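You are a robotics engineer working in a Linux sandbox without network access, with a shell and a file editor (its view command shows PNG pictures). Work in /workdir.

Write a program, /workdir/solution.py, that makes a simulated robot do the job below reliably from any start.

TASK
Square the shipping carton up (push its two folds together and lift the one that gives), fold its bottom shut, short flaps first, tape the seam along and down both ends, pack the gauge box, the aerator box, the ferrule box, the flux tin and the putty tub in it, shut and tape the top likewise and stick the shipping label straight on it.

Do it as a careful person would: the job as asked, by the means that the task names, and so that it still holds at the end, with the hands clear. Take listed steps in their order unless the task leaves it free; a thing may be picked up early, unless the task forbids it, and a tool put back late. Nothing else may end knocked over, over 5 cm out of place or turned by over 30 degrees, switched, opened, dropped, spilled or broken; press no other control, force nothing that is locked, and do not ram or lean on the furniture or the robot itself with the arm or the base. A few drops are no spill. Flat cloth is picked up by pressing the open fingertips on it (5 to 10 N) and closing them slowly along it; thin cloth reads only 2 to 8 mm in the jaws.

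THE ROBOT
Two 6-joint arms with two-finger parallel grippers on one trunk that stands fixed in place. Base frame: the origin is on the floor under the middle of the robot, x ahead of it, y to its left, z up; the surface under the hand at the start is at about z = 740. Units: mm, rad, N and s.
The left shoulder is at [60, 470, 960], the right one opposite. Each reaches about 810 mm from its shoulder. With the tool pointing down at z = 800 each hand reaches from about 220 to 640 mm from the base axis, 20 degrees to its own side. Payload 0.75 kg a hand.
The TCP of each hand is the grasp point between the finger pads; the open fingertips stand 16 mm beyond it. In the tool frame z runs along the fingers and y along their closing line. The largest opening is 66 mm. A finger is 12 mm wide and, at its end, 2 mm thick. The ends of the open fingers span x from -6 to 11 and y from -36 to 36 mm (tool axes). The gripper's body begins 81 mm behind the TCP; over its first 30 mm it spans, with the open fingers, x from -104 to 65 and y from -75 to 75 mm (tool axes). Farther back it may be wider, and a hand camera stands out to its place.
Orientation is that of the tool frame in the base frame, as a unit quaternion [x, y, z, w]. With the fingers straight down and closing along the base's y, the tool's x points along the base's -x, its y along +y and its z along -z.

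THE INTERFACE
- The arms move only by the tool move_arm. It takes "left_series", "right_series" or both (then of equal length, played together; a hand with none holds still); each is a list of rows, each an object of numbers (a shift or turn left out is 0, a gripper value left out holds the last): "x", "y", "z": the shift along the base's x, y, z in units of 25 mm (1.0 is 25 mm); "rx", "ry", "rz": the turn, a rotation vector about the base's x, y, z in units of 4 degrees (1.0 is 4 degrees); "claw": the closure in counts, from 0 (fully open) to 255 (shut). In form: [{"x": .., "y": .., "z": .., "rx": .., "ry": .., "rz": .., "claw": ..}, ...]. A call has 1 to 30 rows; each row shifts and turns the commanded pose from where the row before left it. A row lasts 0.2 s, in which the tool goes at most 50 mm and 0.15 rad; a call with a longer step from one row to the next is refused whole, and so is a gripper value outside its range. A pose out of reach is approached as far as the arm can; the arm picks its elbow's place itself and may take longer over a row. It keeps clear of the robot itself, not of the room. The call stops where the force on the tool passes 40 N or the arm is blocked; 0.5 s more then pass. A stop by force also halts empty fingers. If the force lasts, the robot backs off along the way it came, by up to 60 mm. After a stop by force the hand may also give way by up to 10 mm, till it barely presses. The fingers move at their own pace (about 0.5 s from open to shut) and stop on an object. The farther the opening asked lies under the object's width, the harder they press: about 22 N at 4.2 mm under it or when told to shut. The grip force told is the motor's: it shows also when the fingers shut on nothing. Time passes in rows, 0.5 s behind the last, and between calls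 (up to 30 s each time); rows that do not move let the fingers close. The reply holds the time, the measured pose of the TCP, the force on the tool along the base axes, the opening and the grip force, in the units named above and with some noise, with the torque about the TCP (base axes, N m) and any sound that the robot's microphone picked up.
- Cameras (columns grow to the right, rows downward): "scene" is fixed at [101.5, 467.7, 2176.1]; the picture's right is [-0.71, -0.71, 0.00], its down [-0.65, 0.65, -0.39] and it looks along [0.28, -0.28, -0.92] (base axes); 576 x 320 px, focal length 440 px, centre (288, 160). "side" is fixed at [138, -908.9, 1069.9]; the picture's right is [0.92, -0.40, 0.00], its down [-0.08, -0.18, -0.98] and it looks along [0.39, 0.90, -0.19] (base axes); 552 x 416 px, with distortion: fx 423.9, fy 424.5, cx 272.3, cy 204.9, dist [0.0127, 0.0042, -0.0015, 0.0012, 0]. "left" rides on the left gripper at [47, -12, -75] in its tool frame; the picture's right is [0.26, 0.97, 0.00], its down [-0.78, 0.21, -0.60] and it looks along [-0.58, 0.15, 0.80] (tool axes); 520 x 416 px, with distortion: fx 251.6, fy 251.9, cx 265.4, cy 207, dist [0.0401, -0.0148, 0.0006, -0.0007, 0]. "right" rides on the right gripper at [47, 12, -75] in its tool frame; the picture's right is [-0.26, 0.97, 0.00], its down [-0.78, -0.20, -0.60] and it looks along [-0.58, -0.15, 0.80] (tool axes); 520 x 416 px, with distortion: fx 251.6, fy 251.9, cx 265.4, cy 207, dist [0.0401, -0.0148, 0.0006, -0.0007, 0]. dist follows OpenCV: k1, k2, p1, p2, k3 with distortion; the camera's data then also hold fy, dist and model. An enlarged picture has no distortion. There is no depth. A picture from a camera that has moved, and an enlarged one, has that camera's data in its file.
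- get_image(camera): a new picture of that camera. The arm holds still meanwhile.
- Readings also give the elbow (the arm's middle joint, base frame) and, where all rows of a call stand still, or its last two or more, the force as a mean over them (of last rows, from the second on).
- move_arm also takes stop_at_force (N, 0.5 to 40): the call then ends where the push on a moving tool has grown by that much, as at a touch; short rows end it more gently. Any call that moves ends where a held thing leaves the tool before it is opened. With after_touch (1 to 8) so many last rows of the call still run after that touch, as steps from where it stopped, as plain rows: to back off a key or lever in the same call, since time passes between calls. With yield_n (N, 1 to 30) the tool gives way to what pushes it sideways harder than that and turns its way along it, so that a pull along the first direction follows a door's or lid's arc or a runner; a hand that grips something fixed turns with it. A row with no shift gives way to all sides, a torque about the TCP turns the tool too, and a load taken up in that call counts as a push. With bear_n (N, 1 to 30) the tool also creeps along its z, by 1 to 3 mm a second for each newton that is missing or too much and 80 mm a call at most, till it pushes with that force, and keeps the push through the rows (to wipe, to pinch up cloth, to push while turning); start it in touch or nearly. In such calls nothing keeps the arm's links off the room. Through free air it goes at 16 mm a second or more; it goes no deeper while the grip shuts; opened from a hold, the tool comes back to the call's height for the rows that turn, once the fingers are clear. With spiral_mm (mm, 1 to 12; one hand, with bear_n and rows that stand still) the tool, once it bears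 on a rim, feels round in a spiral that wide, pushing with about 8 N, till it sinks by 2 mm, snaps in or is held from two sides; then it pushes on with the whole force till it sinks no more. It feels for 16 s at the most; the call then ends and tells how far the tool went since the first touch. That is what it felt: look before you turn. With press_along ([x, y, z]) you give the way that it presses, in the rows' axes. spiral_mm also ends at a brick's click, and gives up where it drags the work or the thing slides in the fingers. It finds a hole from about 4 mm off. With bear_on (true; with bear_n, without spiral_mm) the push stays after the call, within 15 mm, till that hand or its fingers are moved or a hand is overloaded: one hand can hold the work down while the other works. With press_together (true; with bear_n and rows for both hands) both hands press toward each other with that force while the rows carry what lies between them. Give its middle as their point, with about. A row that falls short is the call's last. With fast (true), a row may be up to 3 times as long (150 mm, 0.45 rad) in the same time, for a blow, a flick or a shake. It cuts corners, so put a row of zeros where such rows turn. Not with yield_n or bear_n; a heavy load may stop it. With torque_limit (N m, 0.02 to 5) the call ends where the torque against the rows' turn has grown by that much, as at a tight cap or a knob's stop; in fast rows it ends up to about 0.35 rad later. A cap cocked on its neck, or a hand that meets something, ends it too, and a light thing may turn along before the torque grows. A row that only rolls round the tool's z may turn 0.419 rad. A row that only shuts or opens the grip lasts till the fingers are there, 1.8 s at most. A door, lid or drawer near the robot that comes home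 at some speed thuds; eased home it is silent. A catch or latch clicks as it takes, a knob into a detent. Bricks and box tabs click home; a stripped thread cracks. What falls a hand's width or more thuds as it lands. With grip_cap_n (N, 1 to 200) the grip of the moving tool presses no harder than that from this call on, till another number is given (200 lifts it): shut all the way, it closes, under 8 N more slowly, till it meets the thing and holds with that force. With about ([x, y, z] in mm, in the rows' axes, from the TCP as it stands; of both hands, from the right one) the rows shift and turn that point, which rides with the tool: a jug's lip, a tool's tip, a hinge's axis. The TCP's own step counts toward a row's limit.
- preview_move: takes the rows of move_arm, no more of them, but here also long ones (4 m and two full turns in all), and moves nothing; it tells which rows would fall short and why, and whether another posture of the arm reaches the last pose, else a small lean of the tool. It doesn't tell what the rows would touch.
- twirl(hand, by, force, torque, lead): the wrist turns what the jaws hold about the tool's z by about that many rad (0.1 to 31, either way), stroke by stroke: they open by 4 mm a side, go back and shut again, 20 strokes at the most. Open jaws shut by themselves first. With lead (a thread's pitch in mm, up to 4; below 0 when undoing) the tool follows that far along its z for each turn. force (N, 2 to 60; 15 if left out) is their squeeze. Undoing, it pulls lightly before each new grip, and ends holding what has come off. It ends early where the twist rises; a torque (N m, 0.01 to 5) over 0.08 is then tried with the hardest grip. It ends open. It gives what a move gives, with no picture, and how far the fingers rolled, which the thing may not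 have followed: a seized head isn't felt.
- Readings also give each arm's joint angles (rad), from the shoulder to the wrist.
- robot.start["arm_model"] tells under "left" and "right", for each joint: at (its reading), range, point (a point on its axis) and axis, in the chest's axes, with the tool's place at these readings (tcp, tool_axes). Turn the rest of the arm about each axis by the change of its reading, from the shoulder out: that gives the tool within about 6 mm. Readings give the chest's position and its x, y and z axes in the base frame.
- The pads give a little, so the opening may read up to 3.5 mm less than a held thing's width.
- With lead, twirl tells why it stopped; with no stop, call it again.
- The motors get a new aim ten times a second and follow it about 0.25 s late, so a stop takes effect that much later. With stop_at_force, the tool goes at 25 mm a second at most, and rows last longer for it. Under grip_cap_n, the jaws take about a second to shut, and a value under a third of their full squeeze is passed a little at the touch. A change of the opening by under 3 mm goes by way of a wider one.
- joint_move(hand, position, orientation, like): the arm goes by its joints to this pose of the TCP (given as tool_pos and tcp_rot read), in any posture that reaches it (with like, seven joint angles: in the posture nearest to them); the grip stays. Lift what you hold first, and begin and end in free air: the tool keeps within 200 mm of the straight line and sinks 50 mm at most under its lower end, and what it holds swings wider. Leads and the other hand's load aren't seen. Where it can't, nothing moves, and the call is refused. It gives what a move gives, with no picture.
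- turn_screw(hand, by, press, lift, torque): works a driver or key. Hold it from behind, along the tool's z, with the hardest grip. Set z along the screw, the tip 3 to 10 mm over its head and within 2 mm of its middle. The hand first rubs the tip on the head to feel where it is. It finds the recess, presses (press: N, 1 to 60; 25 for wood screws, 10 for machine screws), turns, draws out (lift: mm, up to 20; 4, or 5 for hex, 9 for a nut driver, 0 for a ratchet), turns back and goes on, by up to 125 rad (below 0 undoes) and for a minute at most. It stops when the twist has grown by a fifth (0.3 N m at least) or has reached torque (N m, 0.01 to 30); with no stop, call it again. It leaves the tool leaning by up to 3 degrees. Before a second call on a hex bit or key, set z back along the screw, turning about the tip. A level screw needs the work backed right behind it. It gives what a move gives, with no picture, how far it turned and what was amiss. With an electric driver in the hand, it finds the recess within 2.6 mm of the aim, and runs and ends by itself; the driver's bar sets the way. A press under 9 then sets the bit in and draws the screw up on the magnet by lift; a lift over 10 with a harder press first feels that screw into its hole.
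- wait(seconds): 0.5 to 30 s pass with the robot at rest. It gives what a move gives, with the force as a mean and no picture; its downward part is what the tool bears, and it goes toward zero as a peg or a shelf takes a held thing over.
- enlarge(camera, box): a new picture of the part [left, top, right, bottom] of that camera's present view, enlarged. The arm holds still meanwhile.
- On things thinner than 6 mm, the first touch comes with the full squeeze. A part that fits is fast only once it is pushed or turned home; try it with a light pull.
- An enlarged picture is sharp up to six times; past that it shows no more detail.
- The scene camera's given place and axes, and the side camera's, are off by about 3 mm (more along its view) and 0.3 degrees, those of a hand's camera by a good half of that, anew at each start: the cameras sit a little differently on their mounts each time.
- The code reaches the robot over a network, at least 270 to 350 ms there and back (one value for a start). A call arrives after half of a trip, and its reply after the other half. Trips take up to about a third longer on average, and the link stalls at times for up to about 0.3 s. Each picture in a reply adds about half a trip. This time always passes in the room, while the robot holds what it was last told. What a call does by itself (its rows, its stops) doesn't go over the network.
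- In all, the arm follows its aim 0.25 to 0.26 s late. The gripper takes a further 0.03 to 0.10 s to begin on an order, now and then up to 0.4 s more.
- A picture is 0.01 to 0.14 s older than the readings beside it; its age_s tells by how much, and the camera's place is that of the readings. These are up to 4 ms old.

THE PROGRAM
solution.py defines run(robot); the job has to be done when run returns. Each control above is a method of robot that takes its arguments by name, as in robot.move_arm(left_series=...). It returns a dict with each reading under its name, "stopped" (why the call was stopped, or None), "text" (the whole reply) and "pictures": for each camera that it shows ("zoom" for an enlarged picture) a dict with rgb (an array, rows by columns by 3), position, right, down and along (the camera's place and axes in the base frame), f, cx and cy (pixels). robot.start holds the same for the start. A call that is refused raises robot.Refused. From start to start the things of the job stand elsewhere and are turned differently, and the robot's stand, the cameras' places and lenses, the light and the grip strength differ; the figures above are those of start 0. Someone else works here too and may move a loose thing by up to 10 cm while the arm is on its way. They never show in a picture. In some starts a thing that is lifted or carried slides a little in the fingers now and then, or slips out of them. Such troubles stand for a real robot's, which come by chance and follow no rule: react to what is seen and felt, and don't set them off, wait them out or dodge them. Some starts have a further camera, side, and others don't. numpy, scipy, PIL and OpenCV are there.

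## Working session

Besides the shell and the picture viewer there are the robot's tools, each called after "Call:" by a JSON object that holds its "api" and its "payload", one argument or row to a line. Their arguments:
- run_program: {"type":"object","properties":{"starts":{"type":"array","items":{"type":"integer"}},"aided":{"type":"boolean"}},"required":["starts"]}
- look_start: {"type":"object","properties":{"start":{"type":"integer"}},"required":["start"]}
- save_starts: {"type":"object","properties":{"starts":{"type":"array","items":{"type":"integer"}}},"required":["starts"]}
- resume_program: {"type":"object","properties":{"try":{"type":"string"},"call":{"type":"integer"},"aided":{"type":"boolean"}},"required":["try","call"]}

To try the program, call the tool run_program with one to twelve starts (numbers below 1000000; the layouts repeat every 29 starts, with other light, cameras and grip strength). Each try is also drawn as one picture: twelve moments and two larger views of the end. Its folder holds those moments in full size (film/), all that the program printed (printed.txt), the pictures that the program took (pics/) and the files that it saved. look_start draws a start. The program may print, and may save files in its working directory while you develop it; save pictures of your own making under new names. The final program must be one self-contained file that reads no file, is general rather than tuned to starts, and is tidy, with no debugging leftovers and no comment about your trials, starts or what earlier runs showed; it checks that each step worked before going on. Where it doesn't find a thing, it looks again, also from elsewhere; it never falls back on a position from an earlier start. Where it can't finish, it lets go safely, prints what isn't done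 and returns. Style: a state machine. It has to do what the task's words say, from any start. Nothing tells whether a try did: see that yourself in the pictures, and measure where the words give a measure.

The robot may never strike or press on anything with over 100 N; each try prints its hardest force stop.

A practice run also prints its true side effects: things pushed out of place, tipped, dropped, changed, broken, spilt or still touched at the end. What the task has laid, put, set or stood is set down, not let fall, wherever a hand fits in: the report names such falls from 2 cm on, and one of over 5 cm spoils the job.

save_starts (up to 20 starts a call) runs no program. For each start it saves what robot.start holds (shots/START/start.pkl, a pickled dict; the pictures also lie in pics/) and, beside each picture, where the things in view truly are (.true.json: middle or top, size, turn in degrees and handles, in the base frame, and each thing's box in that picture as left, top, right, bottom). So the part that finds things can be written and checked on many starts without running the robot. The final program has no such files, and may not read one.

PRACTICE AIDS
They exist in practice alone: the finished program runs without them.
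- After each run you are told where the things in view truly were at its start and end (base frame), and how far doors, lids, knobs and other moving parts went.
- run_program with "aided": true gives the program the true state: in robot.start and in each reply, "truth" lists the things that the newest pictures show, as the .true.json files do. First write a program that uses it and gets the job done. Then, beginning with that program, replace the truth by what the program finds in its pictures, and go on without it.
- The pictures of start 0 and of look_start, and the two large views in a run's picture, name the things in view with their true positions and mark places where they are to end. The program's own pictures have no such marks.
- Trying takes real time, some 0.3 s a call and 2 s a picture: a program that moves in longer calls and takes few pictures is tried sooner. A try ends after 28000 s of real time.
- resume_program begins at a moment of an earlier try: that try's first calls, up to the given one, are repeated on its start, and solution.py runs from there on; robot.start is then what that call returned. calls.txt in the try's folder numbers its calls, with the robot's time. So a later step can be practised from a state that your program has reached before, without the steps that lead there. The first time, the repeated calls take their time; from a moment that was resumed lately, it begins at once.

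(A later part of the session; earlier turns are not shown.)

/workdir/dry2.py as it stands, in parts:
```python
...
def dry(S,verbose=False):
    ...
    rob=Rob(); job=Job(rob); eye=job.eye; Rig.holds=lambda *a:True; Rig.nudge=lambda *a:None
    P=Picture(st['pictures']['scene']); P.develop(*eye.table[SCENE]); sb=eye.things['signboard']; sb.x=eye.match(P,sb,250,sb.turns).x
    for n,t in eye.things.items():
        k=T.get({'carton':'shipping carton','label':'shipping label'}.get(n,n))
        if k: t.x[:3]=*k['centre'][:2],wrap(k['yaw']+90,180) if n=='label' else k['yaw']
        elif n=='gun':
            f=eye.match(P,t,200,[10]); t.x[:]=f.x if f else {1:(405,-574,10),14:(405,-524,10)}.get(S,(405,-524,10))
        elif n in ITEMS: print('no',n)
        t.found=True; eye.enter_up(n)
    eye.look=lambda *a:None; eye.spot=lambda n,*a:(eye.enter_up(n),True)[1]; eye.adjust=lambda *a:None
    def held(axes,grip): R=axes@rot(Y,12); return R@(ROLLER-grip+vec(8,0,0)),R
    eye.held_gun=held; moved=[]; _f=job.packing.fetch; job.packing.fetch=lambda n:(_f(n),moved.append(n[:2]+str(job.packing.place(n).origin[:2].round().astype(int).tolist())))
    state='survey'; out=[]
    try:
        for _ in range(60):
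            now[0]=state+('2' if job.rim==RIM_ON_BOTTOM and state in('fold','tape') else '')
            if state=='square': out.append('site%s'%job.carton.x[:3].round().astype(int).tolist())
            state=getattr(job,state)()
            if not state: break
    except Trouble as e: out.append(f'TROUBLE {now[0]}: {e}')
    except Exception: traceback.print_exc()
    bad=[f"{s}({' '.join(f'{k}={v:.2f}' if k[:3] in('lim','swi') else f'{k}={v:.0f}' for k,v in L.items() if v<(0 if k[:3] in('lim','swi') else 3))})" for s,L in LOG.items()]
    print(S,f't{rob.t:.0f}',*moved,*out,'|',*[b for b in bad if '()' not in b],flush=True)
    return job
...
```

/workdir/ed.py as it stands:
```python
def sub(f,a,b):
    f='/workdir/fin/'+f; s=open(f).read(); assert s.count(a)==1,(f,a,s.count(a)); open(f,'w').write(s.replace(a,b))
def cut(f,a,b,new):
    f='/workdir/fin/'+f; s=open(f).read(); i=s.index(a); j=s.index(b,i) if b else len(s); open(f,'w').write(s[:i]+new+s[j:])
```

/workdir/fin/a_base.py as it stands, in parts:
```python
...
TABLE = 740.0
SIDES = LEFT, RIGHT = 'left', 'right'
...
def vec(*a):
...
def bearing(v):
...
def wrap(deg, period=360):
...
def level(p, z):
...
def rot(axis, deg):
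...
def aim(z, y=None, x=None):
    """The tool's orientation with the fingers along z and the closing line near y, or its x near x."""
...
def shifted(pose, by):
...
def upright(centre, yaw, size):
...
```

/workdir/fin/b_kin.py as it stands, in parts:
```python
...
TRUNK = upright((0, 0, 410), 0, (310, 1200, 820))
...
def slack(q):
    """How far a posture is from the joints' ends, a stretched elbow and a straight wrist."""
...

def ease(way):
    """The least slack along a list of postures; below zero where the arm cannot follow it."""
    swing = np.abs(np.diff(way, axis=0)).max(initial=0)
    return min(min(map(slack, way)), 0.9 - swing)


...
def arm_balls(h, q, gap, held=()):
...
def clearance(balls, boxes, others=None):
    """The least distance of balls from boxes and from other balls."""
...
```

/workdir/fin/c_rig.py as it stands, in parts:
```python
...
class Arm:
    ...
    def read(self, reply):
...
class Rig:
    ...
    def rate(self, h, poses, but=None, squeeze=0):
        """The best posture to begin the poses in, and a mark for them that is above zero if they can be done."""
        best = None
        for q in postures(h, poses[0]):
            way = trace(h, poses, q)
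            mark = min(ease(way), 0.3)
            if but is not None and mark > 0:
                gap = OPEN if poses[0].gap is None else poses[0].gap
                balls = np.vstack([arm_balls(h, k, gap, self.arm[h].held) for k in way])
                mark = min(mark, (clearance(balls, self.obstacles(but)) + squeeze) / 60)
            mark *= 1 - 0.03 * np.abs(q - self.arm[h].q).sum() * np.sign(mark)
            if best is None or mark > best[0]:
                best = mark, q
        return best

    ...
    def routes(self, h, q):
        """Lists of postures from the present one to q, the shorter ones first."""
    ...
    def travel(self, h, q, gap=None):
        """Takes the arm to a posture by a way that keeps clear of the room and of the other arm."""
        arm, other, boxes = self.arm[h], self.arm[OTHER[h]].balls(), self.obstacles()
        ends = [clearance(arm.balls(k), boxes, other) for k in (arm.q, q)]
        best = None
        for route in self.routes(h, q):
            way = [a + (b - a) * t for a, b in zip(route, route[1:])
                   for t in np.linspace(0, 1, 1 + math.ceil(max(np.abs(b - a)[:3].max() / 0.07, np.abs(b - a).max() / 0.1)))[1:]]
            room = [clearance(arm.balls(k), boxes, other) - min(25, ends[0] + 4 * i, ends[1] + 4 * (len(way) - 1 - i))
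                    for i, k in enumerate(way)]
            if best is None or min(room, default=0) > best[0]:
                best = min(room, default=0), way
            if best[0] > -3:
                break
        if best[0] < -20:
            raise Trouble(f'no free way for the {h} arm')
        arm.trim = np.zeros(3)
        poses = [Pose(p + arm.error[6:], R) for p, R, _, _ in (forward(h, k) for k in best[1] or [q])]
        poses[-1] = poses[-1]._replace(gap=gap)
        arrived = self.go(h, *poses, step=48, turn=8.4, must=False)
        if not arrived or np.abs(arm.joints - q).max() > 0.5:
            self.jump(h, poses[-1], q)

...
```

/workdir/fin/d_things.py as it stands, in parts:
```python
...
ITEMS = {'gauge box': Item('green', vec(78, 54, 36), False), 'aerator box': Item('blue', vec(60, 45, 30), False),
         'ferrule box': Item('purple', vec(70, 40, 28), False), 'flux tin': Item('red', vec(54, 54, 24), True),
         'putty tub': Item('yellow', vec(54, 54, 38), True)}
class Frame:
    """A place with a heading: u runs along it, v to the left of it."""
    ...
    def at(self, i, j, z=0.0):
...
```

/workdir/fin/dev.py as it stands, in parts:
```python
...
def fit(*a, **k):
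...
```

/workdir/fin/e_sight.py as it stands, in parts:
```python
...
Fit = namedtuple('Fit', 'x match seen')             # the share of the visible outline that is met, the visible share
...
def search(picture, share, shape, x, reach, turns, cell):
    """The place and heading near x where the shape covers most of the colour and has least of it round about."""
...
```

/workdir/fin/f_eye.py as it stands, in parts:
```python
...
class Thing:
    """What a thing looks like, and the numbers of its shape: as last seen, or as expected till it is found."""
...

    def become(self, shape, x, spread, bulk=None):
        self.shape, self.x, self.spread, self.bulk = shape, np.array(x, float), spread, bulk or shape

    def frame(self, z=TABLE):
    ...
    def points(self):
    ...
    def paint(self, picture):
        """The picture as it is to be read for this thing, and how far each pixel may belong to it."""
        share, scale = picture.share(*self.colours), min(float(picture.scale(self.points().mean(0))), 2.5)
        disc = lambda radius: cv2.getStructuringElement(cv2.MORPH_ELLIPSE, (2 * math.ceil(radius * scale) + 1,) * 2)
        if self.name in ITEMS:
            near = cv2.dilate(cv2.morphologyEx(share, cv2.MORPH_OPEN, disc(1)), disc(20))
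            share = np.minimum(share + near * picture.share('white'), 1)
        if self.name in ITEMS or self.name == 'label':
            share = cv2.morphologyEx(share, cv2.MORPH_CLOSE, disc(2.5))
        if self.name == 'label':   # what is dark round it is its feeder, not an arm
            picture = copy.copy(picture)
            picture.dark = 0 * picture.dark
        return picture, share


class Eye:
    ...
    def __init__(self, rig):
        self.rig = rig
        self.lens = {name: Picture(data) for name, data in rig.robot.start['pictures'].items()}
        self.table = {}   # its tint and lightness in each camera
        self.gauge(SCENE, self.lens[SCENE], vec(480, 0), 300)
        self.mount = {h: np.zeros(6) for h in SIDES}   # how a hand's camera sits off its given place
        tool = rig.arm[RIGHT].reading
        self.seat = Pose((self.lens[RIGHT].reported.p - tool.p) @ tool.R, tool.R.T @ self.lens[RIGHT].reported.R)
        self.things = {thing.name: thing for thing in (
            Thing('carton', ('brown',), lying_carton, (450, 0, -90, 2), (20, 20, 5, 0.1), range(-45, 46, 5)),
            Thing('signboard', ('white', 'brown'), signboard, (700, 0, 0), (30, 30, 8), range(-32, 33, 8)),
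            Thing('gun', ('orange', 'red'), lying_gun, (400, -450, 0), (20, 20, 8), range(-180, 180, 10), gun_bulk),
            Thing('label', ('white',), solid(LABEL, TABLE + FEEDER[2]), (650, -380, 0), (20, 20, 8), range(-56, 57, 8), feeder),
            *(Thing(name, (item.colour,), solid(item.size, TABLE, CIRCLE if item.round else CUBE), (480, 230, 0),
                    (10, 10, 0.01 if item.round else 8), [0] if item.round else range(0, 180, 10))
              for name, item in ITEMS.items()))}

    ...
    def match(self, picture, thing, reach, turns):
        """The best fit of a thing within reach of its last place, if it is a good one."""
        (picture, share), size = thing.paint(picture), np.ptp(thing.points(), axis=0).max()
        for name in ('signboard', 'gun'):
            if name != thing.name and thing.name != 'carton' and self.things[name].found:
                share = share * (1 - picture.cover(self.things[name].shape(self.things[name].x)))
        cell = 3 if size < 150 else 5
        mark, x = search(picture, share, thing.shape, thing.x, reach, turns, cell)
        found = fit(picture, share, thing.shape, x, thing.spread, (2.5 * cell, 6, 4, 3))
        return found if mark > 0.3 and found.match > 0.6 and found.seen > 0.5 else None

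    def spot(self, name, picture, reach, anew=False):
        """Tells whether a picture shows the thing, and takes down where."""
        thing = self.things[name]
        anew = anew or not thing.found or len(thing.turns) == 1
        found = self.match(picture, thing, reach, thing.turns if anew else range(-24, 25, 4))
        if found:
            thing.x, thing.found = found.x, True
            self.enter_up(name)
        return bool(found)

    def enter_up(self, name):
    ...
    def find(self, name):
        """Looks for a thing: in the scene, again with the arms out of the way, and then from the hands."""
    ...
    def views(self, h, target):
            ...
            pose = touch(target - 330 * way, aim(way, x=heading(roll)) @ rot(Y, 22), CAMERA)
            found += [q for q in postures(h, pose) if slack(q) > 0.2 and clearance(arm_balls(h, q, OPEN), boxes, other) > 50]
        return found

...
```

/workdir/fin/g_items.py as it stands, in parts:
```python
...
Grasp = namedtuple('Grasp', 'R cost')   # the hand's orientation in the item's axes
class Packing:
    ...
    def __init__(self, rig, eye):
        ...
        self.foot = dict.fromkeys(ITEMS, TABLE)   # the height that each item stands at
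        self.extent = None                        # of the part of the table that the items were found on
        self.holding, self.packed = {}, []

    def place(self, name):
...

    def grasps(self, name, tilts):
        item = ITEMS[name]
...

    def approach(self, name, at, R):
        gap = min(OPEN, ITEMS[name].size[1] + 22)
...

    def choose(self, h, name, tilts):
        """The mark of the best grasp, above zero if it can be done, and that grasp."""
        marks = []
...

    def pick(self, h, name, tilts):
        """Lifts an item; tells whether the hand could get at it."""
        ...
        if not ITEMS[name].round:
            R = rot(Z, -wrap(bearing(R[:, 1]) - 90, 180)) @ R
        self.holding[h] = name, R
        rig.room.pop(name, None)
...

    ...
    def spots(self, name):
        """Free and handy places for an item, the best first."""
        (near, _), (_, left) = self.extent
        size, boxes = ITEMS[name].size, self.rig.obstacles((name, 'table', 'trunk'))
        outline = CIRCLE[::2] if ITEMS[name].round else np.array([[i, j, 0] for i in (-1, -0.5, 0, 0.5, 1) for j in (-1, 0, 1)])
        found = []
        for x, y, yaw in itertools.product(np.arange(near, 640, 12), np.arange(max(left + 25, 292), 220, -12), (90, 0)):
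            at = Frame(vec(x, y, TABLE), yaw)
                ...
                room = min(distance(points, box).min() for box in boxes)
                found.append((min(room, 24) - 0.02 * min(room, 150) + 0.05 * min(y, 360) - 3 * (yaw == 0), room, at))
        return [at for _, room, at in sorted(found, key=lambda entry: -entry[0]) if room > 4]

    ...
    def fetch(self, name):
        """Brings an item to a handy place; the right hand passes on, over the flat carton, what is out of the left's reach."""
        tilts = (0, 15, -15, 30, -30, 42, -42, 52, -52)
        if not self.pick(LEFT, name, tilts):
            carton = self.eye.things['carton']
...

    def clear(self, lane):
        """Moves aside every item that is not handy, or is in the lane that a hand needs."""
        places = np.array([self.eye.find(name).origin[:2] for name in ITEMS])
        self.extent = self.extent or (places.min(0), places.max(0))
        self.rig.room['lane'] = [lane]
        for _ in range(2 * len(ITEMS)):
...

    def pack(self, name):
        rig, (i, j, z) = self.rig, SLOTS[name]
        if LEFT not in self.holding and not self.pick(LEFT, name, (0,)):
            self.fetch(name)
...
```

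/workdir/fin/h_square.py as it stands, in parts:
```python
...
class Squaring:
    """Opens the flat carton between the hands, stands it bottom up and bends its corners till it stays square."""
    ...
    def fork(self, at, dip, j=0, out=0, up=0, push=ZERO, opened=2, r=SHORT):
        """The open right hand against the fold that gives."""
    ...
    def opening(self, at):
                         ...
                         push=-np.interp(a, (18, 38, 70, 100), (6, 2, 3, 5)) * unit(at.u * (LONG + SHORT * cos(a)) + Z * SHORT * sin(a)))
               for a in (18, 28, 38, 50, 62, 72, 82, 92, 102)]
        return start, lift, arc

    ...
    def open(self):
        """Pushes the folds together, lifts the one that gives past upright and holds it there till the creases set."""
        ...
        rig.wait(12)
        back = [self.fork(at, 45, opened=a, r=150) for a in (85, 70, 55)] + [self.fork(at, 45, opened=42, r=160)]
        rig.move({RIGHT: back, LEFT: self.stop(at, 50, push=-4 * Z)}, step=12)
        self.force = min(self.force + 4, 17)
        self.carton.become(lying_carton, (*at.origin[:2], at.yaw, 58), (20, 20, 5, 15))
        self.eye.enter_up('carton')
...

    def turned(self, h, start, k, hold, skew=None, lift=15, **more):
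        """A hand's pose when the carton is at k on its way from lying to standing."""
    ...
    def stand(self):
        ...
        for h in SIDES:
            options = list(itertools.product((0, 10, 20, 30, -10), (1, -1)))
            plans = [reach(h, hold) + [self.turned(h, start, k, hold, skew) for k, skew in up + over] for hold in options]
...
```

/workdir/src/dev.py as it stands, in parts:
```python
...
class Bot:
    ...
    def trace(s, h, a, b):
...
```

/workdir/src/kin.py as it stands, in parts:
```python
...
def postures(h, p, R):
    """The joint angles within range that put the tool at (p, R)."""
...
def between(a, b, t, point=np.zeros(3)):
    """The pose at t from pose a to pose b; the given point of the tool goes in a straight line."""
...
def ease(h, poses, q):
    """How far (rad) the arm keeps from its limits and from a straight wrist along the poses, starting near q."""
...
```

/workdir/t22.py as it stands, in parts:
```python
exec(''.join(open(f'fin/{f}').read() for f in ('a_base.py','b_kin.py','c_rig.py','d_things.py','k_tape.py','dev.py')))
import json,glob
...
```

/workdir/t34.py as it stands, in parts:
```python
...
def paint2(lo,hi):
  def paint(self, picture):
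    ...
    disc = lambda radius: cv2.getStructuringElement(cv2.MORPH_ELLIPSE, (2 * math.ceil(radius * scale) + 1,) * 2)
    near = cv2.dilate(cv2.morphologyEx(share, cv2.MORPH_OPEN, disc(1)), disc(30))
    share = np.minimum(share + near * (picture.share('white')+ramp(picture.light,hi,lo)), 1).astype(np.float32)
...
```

View /workdir/m.png

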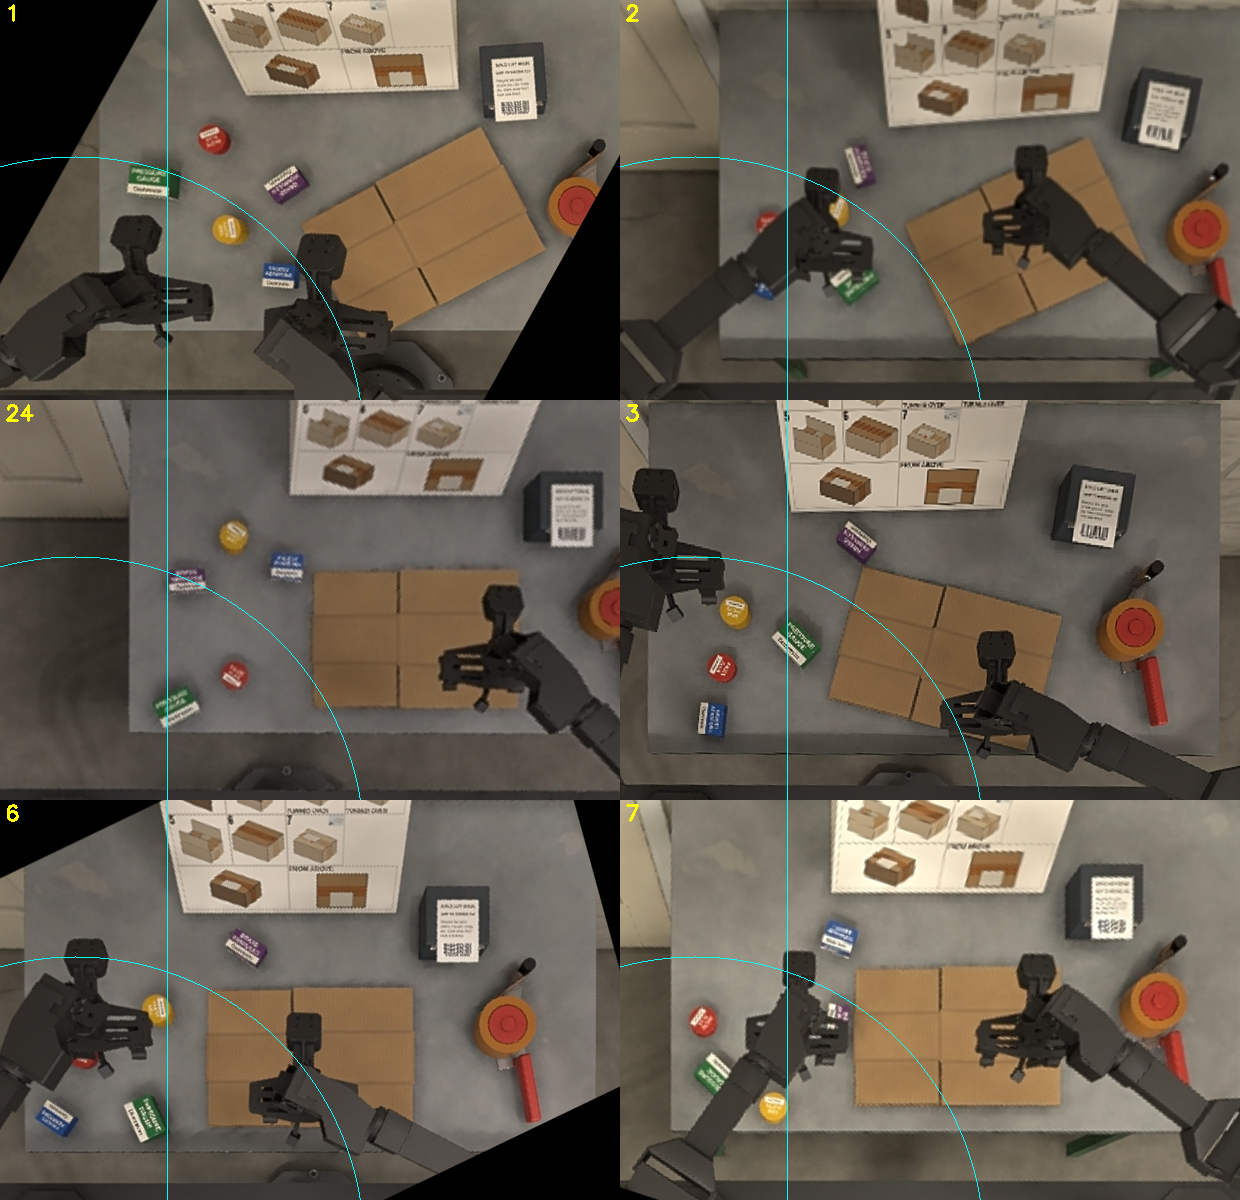

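```bash
cd /workdir && cat > t36.py <<'E'
from vl import *
S=Squaring.__new__(Squaring)
up, over = [(k, None) for k in (0, 0.15, 0.3, 0.5, 0.7, 0.85, 1)], [(1, skew) for skew in (102, 115, 128, 141)]
for site in ((480,-40,-90),(480,-40,-97),(450,80,-97),(435,-40,-97),(443,22,-84),(450,20,-90),(420,20,-90),(480,20,-83)):
  for op in (50,58,85):
    start=(Frame(level(site,TABLE),site[2]),op); out=[]
    for h in SIDES:
      res=[]
      for hold in itertools.product((0,10,20,30,40,-10,-20),(1,-1)):
        first=lambda back:S.turned(h,start,0,hold,lift=0,bend=(0,12),back=back,gap=56)
        plan=[shifted(first(50),70*Z),first(50),first(0)]+[S.turned(h,start,k,hold,sk) for k,sk in up+over]
        for q in postures(h,plan[0]):
            way=trace(h,plan,q); cl=[clearance(arm_balls(h,k,56),[TRUNK]) for k in way]; ct=min(clearance(arm_balls(h,k,56),[upright((600, 0, TABLE - 200), 0, (800, 1500, 400))]) for k in way)
            res.append((round(min(ease(way),min(cl)/60,ct/60),2),hold,round(ease(way),2),round(min(cl)),int(np.argmin(cl)),round(ct)))
      out.append(max(res))
    print(site,op,*out)
E
python3 t36.py; grep -B3 -A6 '!!' runs/046_start15/log.txt | cut -c1-200 | head -50
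```

```text
(480, -40, -90) 50 (np.float64(-0.0), (10, 1), np.float64(-0.0), 24, 4, 48) (np.float64(0.04), (30, 1), np.float64(0.04), 29, 3, 46)
(480, -40, -90) 58 (np.float64(0.01), (0, 1), np.float64(0.36), 1, 3, 44) (np.float64(0.05), (20, -1), np.float64(0.05), 16, 2, 17)
(480, -40, -90) 85 (np.float64(-0.0), (10, 1), np.float64(-0.0), 33, 4, 60) (np.float64(0.3), (10, -1), np.float64(0.37), 23, 2, 18)
(480, -40, -97) 50 (np.float64(-0.0), (10, 1), np.float64(-0.0), 27, 3, 48) (np.float64(-0.07), (40, 1), np.float64(-0.07), 46, 2, 57)
(480, -40, -97) 58 (np.float64(0.03), (0, 1), np.float64(0.36), 2, 3, 44) (np.float64(-0.1), (20, -1), np.float64(0.32), -6, 2, 17)
(480, -40, -97) 85 (np.float64(-0.0), (10, 1), np.float64(-0.0), 37, 3, 60) (np.float64(0.27), (30, 1), np.float64(0.27), 64, 2, 88)
(450, 80, -97) 50 (np.float64(-0.0), (10, 1), np.float64(-0.0), 20, 4, 48) (np.float64(-0.33), (40, -1), np.float64(-0.25), -20, 3, 46)
(450, 80, -97) 58 (np.float64(-0.0), (10, 1), np.float64(-0.0), 27, 4, 57) (np.float64(-0.17), (40, -1), np.float64(0.08), -10, 3, 58)
(450, 80, -97) 85 (np.float64(-0.0), (10, 1), np.float64(-0.0), 31, 4, 60) (np.float64(0.4), (20, 1), np.float64(0.47), 24, 2, 72)
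(435, -40, -97) 50 (np.float64(-0.0), (10, 1), np.float64(-0.0), 14, 2, 48) (np.float64(-0.44), (20, 1), np.float64(-0.44), -10, 5, 34)
(435, -40, -97) 58 (np.float64(-0.0), (10, 1), np.float64(-0.0), 17, 2, 57) (np.float64(-0.33), (10, 1), np.float64(-0.33), -18, 4, 37)
(435, -40, -97) 85 (np.float64(-0.0), (10, 1), np.float64(-0.0), 29, 4, 60) (np.float64(0.27), (30, 1), np.float64(0.27), 36, 2, 88)
(443, 22, -84) 50 (np.float64(-0.0), (10, 1), np.float64(-0.0), 17, 2, 48) (np.float64(0.04), (30, 1), np.float64(0.04), 28, 3, 46)
(443, 22, -84) 58 (np.float64(-0.0), (10, 1), np.float64(-0.0), 17, 2, 57) (np.float64(-0.29), (20, -1), np.float64(-0.29), 1, 2, 17)
(443, 22, -84) 85 (np.float64(-0.0), (10, 1), np.float64(-0.0), 14, 2, 60) (np.float64(0.27), (30, 1), np.float64(0.27), 63, 2, 88)
(450, 20, -90) 50 (np.float64(-0.0), (10, 1), np.float64(-0.0), 20, 4, 48) (np.float64(-0.05), (40, 1), np.float64(-0.05), 43, 2, 57)
(450, 20, -90) 58 (np.float64(-0.0), (10, 1), np.float64(-0.0), 26, 2, 57) (np.float64(-0.23), (20, -1), np.float64(0.29), -14, 2, 17)
(450, 20, -90) 85 (np.float64(-0.0), (10, 1), np.float64(-0.0), 29, 4, 60) (np.float64(0.27), (30, 1), np.float64(0.27), 55, 2, 88)
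(420, 20, -90) 50 (np.float64(-0.09), (10, 1), np.float64(-0.0), -5, 2, 48) (np.float64(-0.08), (40, 1), np.float64(-0.08), 17, 2, 57)
(420, 20, -90) 58 (np.float64(-0.02), (10, 1), np.float64(-0.0), -1, 2, 57) (np.float64(-0.33), (10, 1), np.float64(-0.33), -18, 4, 37)
(420, 20, -90) 85 (np.float64(-0.0), (10, 1), np.float64(-0.0), 5, 2, 60) (np.float64(0.27), (30, 1), np.float64(0.27), 37, 2, 88)
(480, 20, -83) 50 (np.float64(-0.0), (10, 1), np.float64(-0.0), 22, 4, 48) (np.float64(0.01), (30, 1), np.float64(0.01), 44, 2, 46)
(480, 20, -83) 58 (np.float64(-0.0), (10, 1), np.float64(-0.0), 29, 4, 57) (np.float64(-0.08), (30, 1), np.float64(-0.08), 64, 2, 62)
(480, 20, -83) 85 (np.float64(-0.0), (10, 1), np.float64(-0.0), 30, 4, 60) (np.float64(0.33), (20, -1), np.float64(0.33), 38, 2, 40)
== 18 enlarge left
== 19 move_arm 24 l t28.2
   l p[ 414.  178. 1035.] miss[ -37. -170. -117.] r95 trim[0. 0. 0.] F[-4.  5. -1.] push[0. 0. 0.] w66.0 q[ 0.69 -0.2   2.21  0.14  0.06  3.04]
   !! left hand out of reach, approached as far as the arm can: row 7 (row 7: joint 6 at its end (1 is at the shoulder); short by 11.0 mm and 0.052 rad)
== 20 joint_move  t31.8
   l p[380.  11. 922.] miss[ 34. 167. 113.] r95 trim[0. 0. 0.] F[-2.  9. -1.] push[0. 0. 0.] w66.0 q[ 1.18  0.47  1.52  2.31 -0.87  2.77]
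== 21 move_arm 1 l t32.8
   l p[380.  11. 922.] miss[-2. -3. -4.] r1 trim[0. 0. 0.] F[-3.  9.  2.] push[0. 0. 0.] w66.0 q[ 1.18  0.47  1.51  2.31 -0.87  2.77]
== 22 wait  t34.2
== 23 enlarge left
--
== 45 enlarge left
== 46 move_arm 30 l t106.5
   l p[ 500.   99. 1107.] miss[-285.  301. -123.] r174 trim[0. 0. 0.] F[ 7. -5. -2.] push[0. 0. 0.] w66.0 q[ 0.69  0.07  1.78 -1.73 -0.02 -2.15]
   !! left hand out of reach, approached as far as the arm can: row 19 (row 19: the arm can't take that pose from this posture; short by 4.0 mm and 0.017 rad)
== 47 joint_move  t109.3
   l p[217. 398. 985.] miss[ 283. -299.  121.] r173 trim[0. 0. 0.] F[ 3. -3.  2.] push[0. 0. 0.] w66.0 q[ 0.43 -0.62  2.32 -0.    1.44 -1.15]
== 48 move_arm 1 l t110.4
   l p[217. 398. 985.] miss[-2.  2. -1.] r1 trim[0. 0. 0.] F[ 4. -3.  2.] push[0. 0. 0.] w66.0 q[ 0.43 -0.62  2.32 -0.    1.44 -1.15]
== 49 enlarge scene
## fit [487.3  -7.9 -87.4   2.8] match 0.95 seen 1.00
--
== 53 enlarge right
== 54 move_arm 25 r t123.0
   r p[ 646. -291. 1127.] miss[-149.   52. -204.] r119 trim[0. 0. 0.] F[-7. -2.  2.] push[0. 0. 0.] w66.0 q[ 0.3   0.18  1.63 -1.21  0.    2.54]
   !! right hand out of reach, approached as far as the arm can: row 9 (row 9: joint 6 at its end (1 is at the shoulder); short by 3.0 mm and 0.035 rad)
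== 55 joint_move  t125.7
   r p[ 494. -236.  926.] miss[152. -55. 200.] r119 trim[0. 0. 0.] F[-11.  -2.  -2.] push[0. 0. 0.] w66.0 q[ 0.29  0.57  1.21 -2.67 -1.49  2.37]
== 56 move_arm 1 r t126.8
   r p[ 494. -237.  926.] miss[ 3. -3. -4.] r0 trim[0. 0. 0.] F[-10.  -3.  -1.] push[0. 0. 0.] w66.0 q[ 0.29  0.57  1.21 -2.67 -1.49  2.37]
== 57 wait  t128.2
== 58 enlarge right
```

```bash
cd /workdir && cat > t36.py <<'E'
from vl import *
np.set_printoptions(precision=2)
S=Squaring.__new__(Squaring)
up, over = [(k, None) for k in (0, 0.15, 0.3, 0.5, 0.7, 0.85, 1)], [(1, skew) for skew in (102, 115, 128, 141)]
for site in ((480,-40,-90),(450,80,-97),(435,-40,-97),(443,22,-84)):
  for op in (62,70,80):
    start=(Frame(level(site,TABLE),site[2]),op); out=[]
    for h in SIDES:
      res=[]
      for hold in itertools.product((0,5,10,15,20,30,40,-10,-20),(1,-1)):
        first=lambda back:S.turned(h,start,0,hold,lift=0,bend=(0,12),back=back,gap=56)
        plan=[shifted(first(50),70*Z),first(50),first(0)]+[S.turned(h,start,k,hold,sk) for k,sk in up+over]
        for q in postures(h,plan[0]):
            way=trace(h,plan,q); cl=[clearance(arm_balls(h,k,56),[TRUNK]) for k in way]; ct=min(clearance(arm_balls(h,k,56),[upright((600, 0, TABLE - 200), 0, (800, 1500, 400))]) for k in way)
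            i=int(np.argmin([slack(k) for k in way]))
            res.append((round(float(min(ease(way),min(cl)/60,ct/60)),2),hold,round(float(ease(way)),2),round(min(cl)),f'{i}/{len(way)}',way[i].round(1).tolist()))
      out.append(max(res))
    print(site,op,*out)
E
python3 t36.py; sed -n 1,60p exp/sq2.py | cut -c1-260
```

```text
(480, -40, -90) 62 (0.22, (5, 1), 0.22, 18, '21/22', [0.6, 0.8, 0.7, 0.3, 1.6, 0.7]) (0.02, (15, -1), 0.02, 8, '10/22', [0.9, -0.2, 2.3, -1.0, 0.4, -1.2])
(480, -40, -90) 70 (0.22, (5, 1), 0.22, 20, '21/22', [0.6, 0.8, 0.7, 0.3, 1.6, 0.7]) (0.19, (15, -1), 0.19, 19, '10/22', [0.9, -0.1, 2.2, -0.9, 0.4, -1.4])
(480, -40, -90) 80 (0.22, (5, 1), 0.22, 18, '21/22', [0.6, 0.8, 0.7, 0.3, 1.6, 0.7]) (0.31, (15, -1), 0.32, 19, '9/22', [1.0, -0.1, 2.3, -1.3, 0.5, -1.1])
(450, 80, -97) 62 (0.22, (5, 1), 0.22, 15, '22/23', [0.6, 0.8, 0.7, 0.3, 1.6, 0.7]) (-0.06, (40, -1), 0.08, -4, '18/23', [0.5, 0.8, 0.8, 0.5, 2.1, -2.5])
(450, 80, -97) 70 (0.22, (5, 1), 0.22, 17, '21/22', [0.6, 0.8, 0.7, 0.3, 1.6, 0.7]) (0.09, (30, 1), 0.09, 29, '5/22', [1.3, 0.5, 2.1, -1.9, 0.9, 3.0])
(450, 80, -97) 80 (0.22, (5, -1), 0.22, 15, '21/22', [0.6, 0.8, 0.7, 0.3, 1.6, -2.4]) (0.32, (20, 1), 0.32, 21, '5/22', [1.4, 0.6, 2.0, -1.7, 1.1, 2.7])
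(435, -40, -97) 62 (0.22, (5, 1), 0.22, 14, '22/23', [0.6, 0.8, 0.7, 0.3, 1.6, 0.7]) (-0.17, (40, -1), 0.0, -10, '18/23', [0.5, 0.8, 0.8, 0.5, 2.1, -2.5])
(435, -40, -97) 70 (0.22, (5, 1), 0.22, 16, '21/22', [0.6, 0.8, 0.7, 0.3, 1.6, 0.7]) (-0.04, (40, -1), 0.08, -2, '17/22', [0.5, 0.8, 0.8, 0.5, 2.1, -2.5])
(435, -40, -97) 80 (0.22, (5, 1), 0.22, 14, '21/22', [0.6, 0.8, 0.7, 0.3, 1.6, 0.7]) (0.15, (30, 1), 0.15, 32, '5/22', [1.3, 0.3, 2.5, -1.9, 0.9, 2.9])
(443, 22, -84) 62 (0.22, (5, 1), 0.22, 14, '21/22', [0.6, 0.8, 0.7, 0.3, 1.6, 0.7]) (0.05, (15, -1), 0.05, 3, '10/22', [1.0, -0.1, 2.2, -1.0, 0.4, -1.2])
(443, 22, -84) 70 (0.22, (5, 1), 0.22, 16, '21/22', [0.6, 0.8, 0.7, 0.3, 1.6, 0.7]) (0.07, (10, -1), 0.32, 4, '10/22', [1.0, -0.1, 2.2, -1.1, 0.5, -1.1])
(443, 22, -84) 80 (0.22, (5, 1), 0.22, 14, '21/22', [0.6, 0.8, 0.7, 0.3, 1.6, 0.7]) (0.18, (30, -1), 0.27, 11, '17/22', [0.6, 0.6, 0.9, 0.4, 1.9, -2.6])
def theta(b): b.pic('scene'); b.carton(); return b.truth['shipping carton left wall']['now']
def spread(b, forces, top, hold, S=50):
    o, u, v = frame(b)
    RL = aim(-Z * sin(50) + u * cos(50), x=v)
    stop = lambda shift, F=(0, 0, 0), up=0: pt(o + (shift - 121) * u + (4 + up) * Z, RL, (5, 0, 16), F)
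    def fold(th, r=170): return o + (120 + S) * u + 4 * Z + r * (u * cos(th) + Z * sin(th))
    RR = lambda el: aim(-Z * sin(el) - u * cos(el), x=u)
    push = lambda th, el, F=(0, 0, 0), out=0, r=170: pt(fold(th, r) + out * u + 4 * min(1, th / 40) * (u * sin(th) - Z * cos(th)), RR(el), (-4, 0, 10), F)
    b.enter('left', [up(stop(-10), 150), stop(0), stop(S)]); b.enter('right', [up(push(2, 60, out=15), 150), push(2, 60), push(2, 82), push(70, 45), push(100, 40)])
    b.path({'left': [stop(-10, up=20)], 'right': [up(push(2, 60, out=15), 20)]}, claw={'left': 255}); b.settle()
    b.path({'left': [stop(-10, -2 * Z)], 'right': [up(push(2, 60, out=15), 1)]}, step=8, still=1)
    b.go('left', *stop(S, -2 * Z + 3 * u), step=10); b.go('left', *stop(S, -18 * Z + 10 * u), step=10, still=1)
    diag = lambda th, f: -f * unit((240 + 170 * cos(th)) * u + 170 * sin(th) * Z)
    for F in forces:
        b.path({'right': [push(2, 60, out=10), push(2, 60, -4 * u)]}, step=6, still=1)
        b.path({'right': [push(th, el, -f * F * u) for f, th, el in ((.7, 3, 62), (1, 4, 66), (1, 6, 72), (1, 8, 76), (.9, 12, 76))]}, step=5, turn=2, still=1); b.show(f'pushed{F}', ['right'])
        if theta(b) > 6: break
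        b.go('right', *push(12, 76, out=15))
    A = [t for t in (18, 28, 38, 50, 62, 72, 80, 90, 100, 110) if t <= top]
    arc = lambda t: push(t, np.interp(t, [12, 38], [76, 45]), diag(t, np.interp(t, [18, 38, 70, 100], [6, 2, 3, 5])), r=np.interp(t, [30, 60], [170, 158]))
    b.path({'right': [arc(t) for t in A]}, step=10, still=1); b.show('arc', ['right']); b.zp('side', o + 45 * u + 70 * Z, 330); b.carton()
    if hold: b.call('wait', seconds=hold)
    b.path({'right': [push(t, 45, r=150) for t in np.linspace(top, 25, 6)[1:]] + [push(22, 45, r=190)], 'left': [stop(S, -4 * Z)]}, step=12)
    b.path({'right': [up(push(22, 45, r=190), 120)], 'left': [stop(S - 15, up=20), stop(S - 40, up=150)]}); theta(b)
def flap(h, A, M, th, be, s=110, r=62, back=0, tool=None, tau=None):
    u, v, k = M.T; d = u * cos(th) + k * sin(th); n = (k * cos(th) - u * sin(th)) * SIGN[h]; tb = be if tool is None else tool
    fl = -1 if h == 'right' and tau is None else 1; tau = (17 if h == 'right' else 0) if tau is None else tau
    R = aim((v * cos(tb) - n * sin(tb)) * cos(tau) - d * sin(tau), x=-d * fl)
    return (A + (h == 'right') * 233 * u + s * d + 1.75 * n - 47.5 * v + r * (n * sin(be) - v * cos(be)) - back * R[:, 2], R)
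def stand(b, C1, a1, over=138):
    th = b.truth['shipping carton left wall']['now']; o, u, v = frame(b); A = o - 116.5 * u + 3.5 * Z; M = np.column_stack([u, v, Z])
    look = lambda P, w=330: (b.zp('side', P, w), b.carton())
    da = math.degrees(math.atan2(np.cross(u, vec(cos(a1), sin(a1), 0))[2], u @ vec(cos(a1), sin(a1), 0)))
    def turned(h, k, th=None, lift=0, back=0):
        th = np.interp(k, [.3, .6, 1], [t1, max(t1, 70), 90]) if th is None else th
        N = rot(Z, da * k - max(0, th - 90) * .9) @ rot(u, -90 * k) @ M; c = (o + 81.5 * u * cos(t1)) * (1 - k) + C1 * k; c[2] = TABLE + lift + 136 * sin(90 * k) + 85 * cos(90 * k) * sin(th)
        return flap(h, c - 116.5 * N[:, 0] - 81.5 * (N[:, 0] * cos(th) + N[:, 2] * sin(th)), N, th, 15 + 5 * k if h == 'left' else 15 - 5 * k, back=back)
    tilt = np.interp(th, [20, 60], [35, 15]); t1 = max(th, 62)
    first = lambda back: flap('left', A, M, th, 0, r=78, back=back, tool=tilt)
    rest = lambda h: [turned(h, k, lift=15) for k in (0, .3, .6, 1)] + [turned(h, 1, over, 15)]
    b.enter('left', [up(first(50), 100), first(50), first(0), flap('left', A, M, t1, 15)] + rest('left'))
    b.go('left', *first(45), claw={'left': 70}); b.settle(['left']); b.go('left', *first(0), step=8, still=1); b.show('in', ['left']); look(o - 100 * v + 50 * Z, 200)
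    b.go('left', *flap('left', A, M, th, tilt * .6, tool=tilt, r=68), step=8); b.claw('left', 255); b.show('shut', ['left'])
    b.path({'left': [flap('left', A, M, t, np.interp(t, [th, t1 + .1], [tilt, 15]), r=66) for t in np.linspace(th, t1, 5)]}, step=12, still=1); b.show('raised', ['left']); look(o + 50 * Z)
    second = lambda back: flap('right', A, M, t1, 0, r=62, back=back, tool=15)
    b.enter('right', [up(second(70), 80), second(70), second(0)] + rest('right'))
    b.go('right', *second(60), claw={'right': 0}); b.settle(['right']); b.go('right', *second(0), step=10); b.go('right', *flap('right', A, M, t1, 15), claw={'right': 255}, step=5, still=2); b.show('both'); look(o + 50 * Z)
    both = lambda *a, **k: {h: [turned(h, *a, **k)] for h in SIDES}
    b.path({h: [turned(h, k, lift=15) for k in (0, .15, .3, .5)] for h in SIDES}, step=15, turn=5); b.show('half'); look(C1 + 140 * Z)
    b.path({h: [turned(h, k, lift=15) for k in (.7, .85, 1)] for h in SIDES}, step=15, turn=5); b.show('hang'); look(C1 + 140 * Z)
    b.path({h: [turned(h, 1, t, 15) for t in np.linspace(90, over, 5)] for h in SIDES}, step=15, turn=5, still=2); b.show('over'); theta(b)
    b.path({h: [turned(h, 1, t, 15) for t in np.linspace(over, 90, 5)] for h in SIDES}, step=15, turn=5)
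    b.path(both(1, lift=-2), step=5, still=1); b.path(both(1, lift=-2), claw={h: 100 for h in SIDES}, still=2); b.path(both(1, back=50), step=15); look(C1 + 140 * Z); b.mark('upright')

def place(b, C1, a1):
    C, u, v = box(b); th = b.truth['shipping carton left wall']['now']; da = math.degrees(math.atan2(np.cross(u, vec(cos(a1), sin(a1), 0))[2], u @ vec(cos(a1), sin(a1), 0)))
    def at(h, k, be, lift=0, back=0):
        uu = rot(Z, da * k) @ u; N = np.column_stack([uu, -Z, np.cross(Z, uu)]); t = th + (90 - th) * k; c = C + k * (C1 - C) * vec(1, 1, 0) + lift * Z
        return flap(h, c - 116.5 * uu - 81.5 * (uu * cos(t) + N[:, 2] * sin(t)), N, t, be, s=81.5, back=back, tau=-10)
    b.path({h: [(vec(330, SIGN[h] * 280, 1080), b.goal[h][1])] for h in SIDES})
```

```bash
cd /workdir && python3 - <<'E'
from ed import *
# signboard, item masks, alternatives
sub('f_eye.py',"Thing('signboard', ('white', 'brown'), signboard","Thing('signboard', ('white',), signboard")
sub('f_eye.py',"disc(1)), disc(20))","disc(1)), disc(30))")
sub('f_eye.py',"""        if self.name in ITEMS or self.name == 'label':
            share = cv2.morphologyEx(share, cv2.MORPH_CLOSE, disc(2.5))
""","""        if self.name not in ('carton', 'gun'):   # there is print on it
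            share = cv2.morphologyEx(share, cv2.MORPH_CLOSE, disc(9 if self.name == 'signboard' else 2.5))
""")
sub('f_eye.py',"""    def become(self, shape, x, spread, bulk=None):
        self.shape, self.x, self.spread, self.bulk = shape, np.array(x, float), spread, bulk or shape
""","""    def become(self, shape, x, spread, bulk=None, others=()):
        \"\"\"others: what else the numbers after its place and heading may be.\"\"\"
        self.shape, self.x, self.spread, self.bulk, self.others = shape, np.array(x, float), spread, bulk or shape, others
""")
cut('f_eye.py',"        cell = 3 if size","    def spot",'''        cell, best = 3 if size < 150 else 5, Fit(thing.x, 0.0, 0.0)
        for rest in (thing.x[3:], *thing.others):
            mark, x = search(picture, share, thing.shape, np.r_[thing.x[:3], rest], reach, turns, cell)
            found = fit(picture, share, thing.shape, x, thing.spread, (2.5 * cell, 6, 4, 3))
            if mark > 0.3 and found.seen > 0.5 and found.match > best.match:
                best = found
            if best.match > 0.85:
                break
        return best if best.match > (0.42 if thing.name in ITEMS else 0.6) else None

''')
sub('f_eye.py',"for q in postures(h, pose) if slack(q) > 0.2 and","for q in postures(h, pose)[:1] if slack(q) > 0.2 and")
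# wrist crossing
sub('c_rig.py',"            mark *= 1 - 0.03 * np.abs(q - self.arm[h].q).sum() * np.sign(mark)\n",
 "            mark *= 1 - (0.03 * np.abs(q - self.arm[h].q).sum() + 0.4 * (q[4] < 0)) * np.sign(mark)\n")
sub('c_rig.py',"""        for route in self.routes(h, q):
            way = [a + (b - a) * t for a, b in zip(route, route[1:])
                   for t in np.linspace(0, 1, 1 + math.ceil(max(np.abs(b - a)[:3].max() / 0.07, np.abs(b - a).max() / 0.1)))[1:]]
""","""        for route in self.routes(h, q):
            way = [k for a, b in zip(route, route[1:]) for k in between(a, b)]
""")
sub('b_kin.py',"def ease(way):",'''def between(a, b):
    """Postures in small steps from a to b; while the wrist passes through straight, its other joints rest."""
    if a[4] * b[4] < 0 and min(abs(a[4]), abs(b[4])) > 0.1:
        middle = a + (b - a) * a[4] / (a[4] - b[4])
        bent = [np.r_[middle[:4], math.copysign(k, a[4]), middle[5]] for k in (0.35, 0.21, 0.07)]
        back = [k * vec(1, 1, 1, 1, -1, 1) for k in bent[::-1]]
        return between(a, bent[0]) + bent[1:] + back + between(back[-1], b)
    n = math.ceil(max(np.abs(b - a)[:3].max() / 0.07, np.abs(b - a).max() / 0.1))
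    return [a + (b - a) * i / n for i in range(1, n + 1)]


def ease(way):''')
# items
cut('g_items.py',"    def grasps(self","    def approach",'''    def grasps(self, name, slanting):
        """The hand straight above an item; or also tilted, rolled and askew, to reach farther."""
        item = ITEMS[name]
        tilts = (0, 15, -15, 30, -30, 42, -42, 52, -52) if slanting else (0,)
        rolls = (0, 14, -14, 26, -26) if slanting and not item.round else (0,)
        skews = (0, 15, -15) if slanting and not item.round and item.size[1] < 50 else (0,)
        return sorted((Grasp(rot(Z, yaw + skew) @ rot(X, roll) @ rot(Y, tilt) @ aim(-Z, x=X),
                             abs(tilt) / 600 + abs(skew) / 200 + abs(roll) / 150)
                       for yaw in range(0, 360, 30 if item.round else 180) for tilt in tilts for roll in rolls for skew in skews),
                      key=lambda grasp: grasp.cost)

''')
cut('g_items.py',"    def choose(self","    def pick",'''    def choose(self, h, name, slanting):
        """The mark of the best grasp, above zero if it can be done, and that grasp."""
        best = -9, -9, None
        for R, cost in self.grasps(name, slanting):
            if best[0] > 0.12 - cost / 3:
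                break
            mark = self.rig.rate(h, self.approach(name, self.place(name), R), (name, 'table'), 4)[0]
            best = max(best, (min(mark, 0.12) - cost / 3 - (mark < 0), mark, R), key=lambda entry: entry[0])
        return best[1:]

''')
s=open('fin/g_items.py').read().replace('name, tilts)','name, True)').replace('def pick(self, h, name, True)','def pick(self, h, name, slanting)').replace('self.choose(h, name, True)','self.choose(h, name, slanting)').replace('self.pick(LEFT, name, (0,))','self.pick(LEFT, name, False)').replace("        tilts = (0, 15, -15, 30, -30, 42, -42, 52, -52)\n        if not self.pick(LEFT","        if not self.pick(LEFT")
open('fin/g_items.py','w').write(s)
sub('g_items.py',"            R = rot(Z, -wrap(bearing(R[:, 1]) - 90, 180)) @ R\n","            R = aim(R[:, 2] * (1, 0, 1), y=Y * R[1, 1])   # the jaws line a box up\n")
sub('g_items.py',"        (near, _), (_, left) = self.extent\n","        near, left = self.extent\n")
sub('g_items.py',"np.arange(near, 640, 12), np.arange(max(left + 25, 292), 220, -12), (90, 0))","np.arange(near, 640, 8), np.arange(max(left, 292), 220, -12), (90, 0))")
sub('g_items.py',"found.append((min(room, 24) - 0.02 * min(room, 150) + 0.05 * min(y, 360) - 3 * (yaw == 0), room, at))",
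 "found.append((min(room, 22) - 0.03 * x + 0.03 * min(y, 360) - 3 * (yaw == 0), room, at))")
sub('g_items.py',"""        places = np.array([self.eye.find(name).origin[:2] for name in ITEMS])
        self.extent = self.extent or (places.min(0), places.max(0))
""","""        left = max(self.eye.find(name).origin[1] for name in ITEMS) + 30
        self.extent = self.extent or (min(thing.points()[:, 0].min() for thing in self.eye.things.values()) + 22, left)
""")
sub('g_items.py',"# of the part of the table that the items were found on","# the least x and the most y at which the table is known to bear an item")
# opening further
sub('h_square.py',"(18, 28, 38, 50, 62, 72, 82, 92, 102)]","(18, 28, 38, 50, 62, 72, 82, 92, 102, 112)]")
sub('h_square.py',"""for a in (85, 70, 55)] + [self.fork(at, 45, opened=42, r=160)]""","""for a in (95, 80, 65)] + [self.fork(at, 45, opened=52, r=160)]""")
sub('h_square.py',"(*at.origin[:2], at.yaw, 58), (20, 20, 5, 15))","(*at.origin[:2], at.yaw, 70), (20, 20, 5, 12), others=(85, 50, 25, 2))")
sub('h_square.py',"itertools.product((0, 10, 20, 30, -10), (1, -1))","itertools.product((5, 15, 10, 0, 20, 30, 40), (1, -1))")
sub('f_eye.py',"""        return best if best.match""","""        return best if best.match""")
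s=open('dry2.py').read()
s=s.replace("    state='survey'; out=[]\n","    state='survey'; out=[]; _t=job.rig.travel\n    def travel(h,q,gap=None):\n        if q[4]<0: out.append('neg'+h[0]+now[0])\n        _t(h,q,gap)\n    job.rig.travel=travel\n")
s=s.replace("if v<(0 if k[:3] in('lim','swi') else 3)","if v<(0 if k[:3] in('lim','swi') else 3) and not(k[2:]=='table' and s in('clear','tape','tape2','pack'))")
s=s.replace("        t.found=True; eye.enter_up(n)\n","        t.found=True; eye.enter_up(n)\n    eye.calibrate=lambda h:None\n")
open('dry2.py','w').write(s)
E
(python3 dry2.py 1 2 24 13 14 9 > dryA.txt 2>&1 &  python3 dry2.py 3 6 7 17 26 10 > dryB.txt 2>&1; wait); cat dryA.txt dryB.txt
```

```text
1 t1119 pu[284, 327] ae[356, 327] fl[428, 327] fe[500, 327] site[480, -40, -90] neglsquare negrturn negrcarry |
2 t1092 ga[283, 354] pu[571, 354] fe[571, 270] site[480, -10, -90] neglsquare negrturn negrcarry | slide(r:label=1)
24 t108 ga[318, 303] fl[398, 303] pu[478, 303] TROUBLE clear: there is no room to set the aerator box down |
13 t1092 ga[271, 462] fe[271, 366] pu[343, 402] site[480, -40, -97] neglsquare negrturn negrcarry | stand(limr=-0.16) place(limr=-0.13)
14 t1132 fl[244, 387] ae[244, 303] ga[324, 387] fe[316, 291] site[435, -40, -97] neglsquare negrturn negrcarry | stand(limr=-0.16 r:trunk=-4) place(limr=-0.13)
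9 t1099 fe[271, 339] ga[583, 339] fl[583, 255] site[480, -40, -90] neglsquare negrturn negrcarry |
Traceback (most recent call last):
  File "/workdir/dry2.py", line 58, in <module>
    for S in sys.argv[1:]: dry(int(S))
                           ~~~^^^^^^^^
  File "/workdir/dry2.py", line 29, in dry
    P=Picture(st['pictures']['scene']); P.develop(*eye.table[SCENE]); sb=eye.things['signboard']; sb.x=eye.match(P,sb,250,sb.turns).x
                                                                                                       ^^^^^^^^^^^^^^^^^^^^^^^^^^^^^^
AttributeError: 'NoneType' object has no attribute 'x'
```

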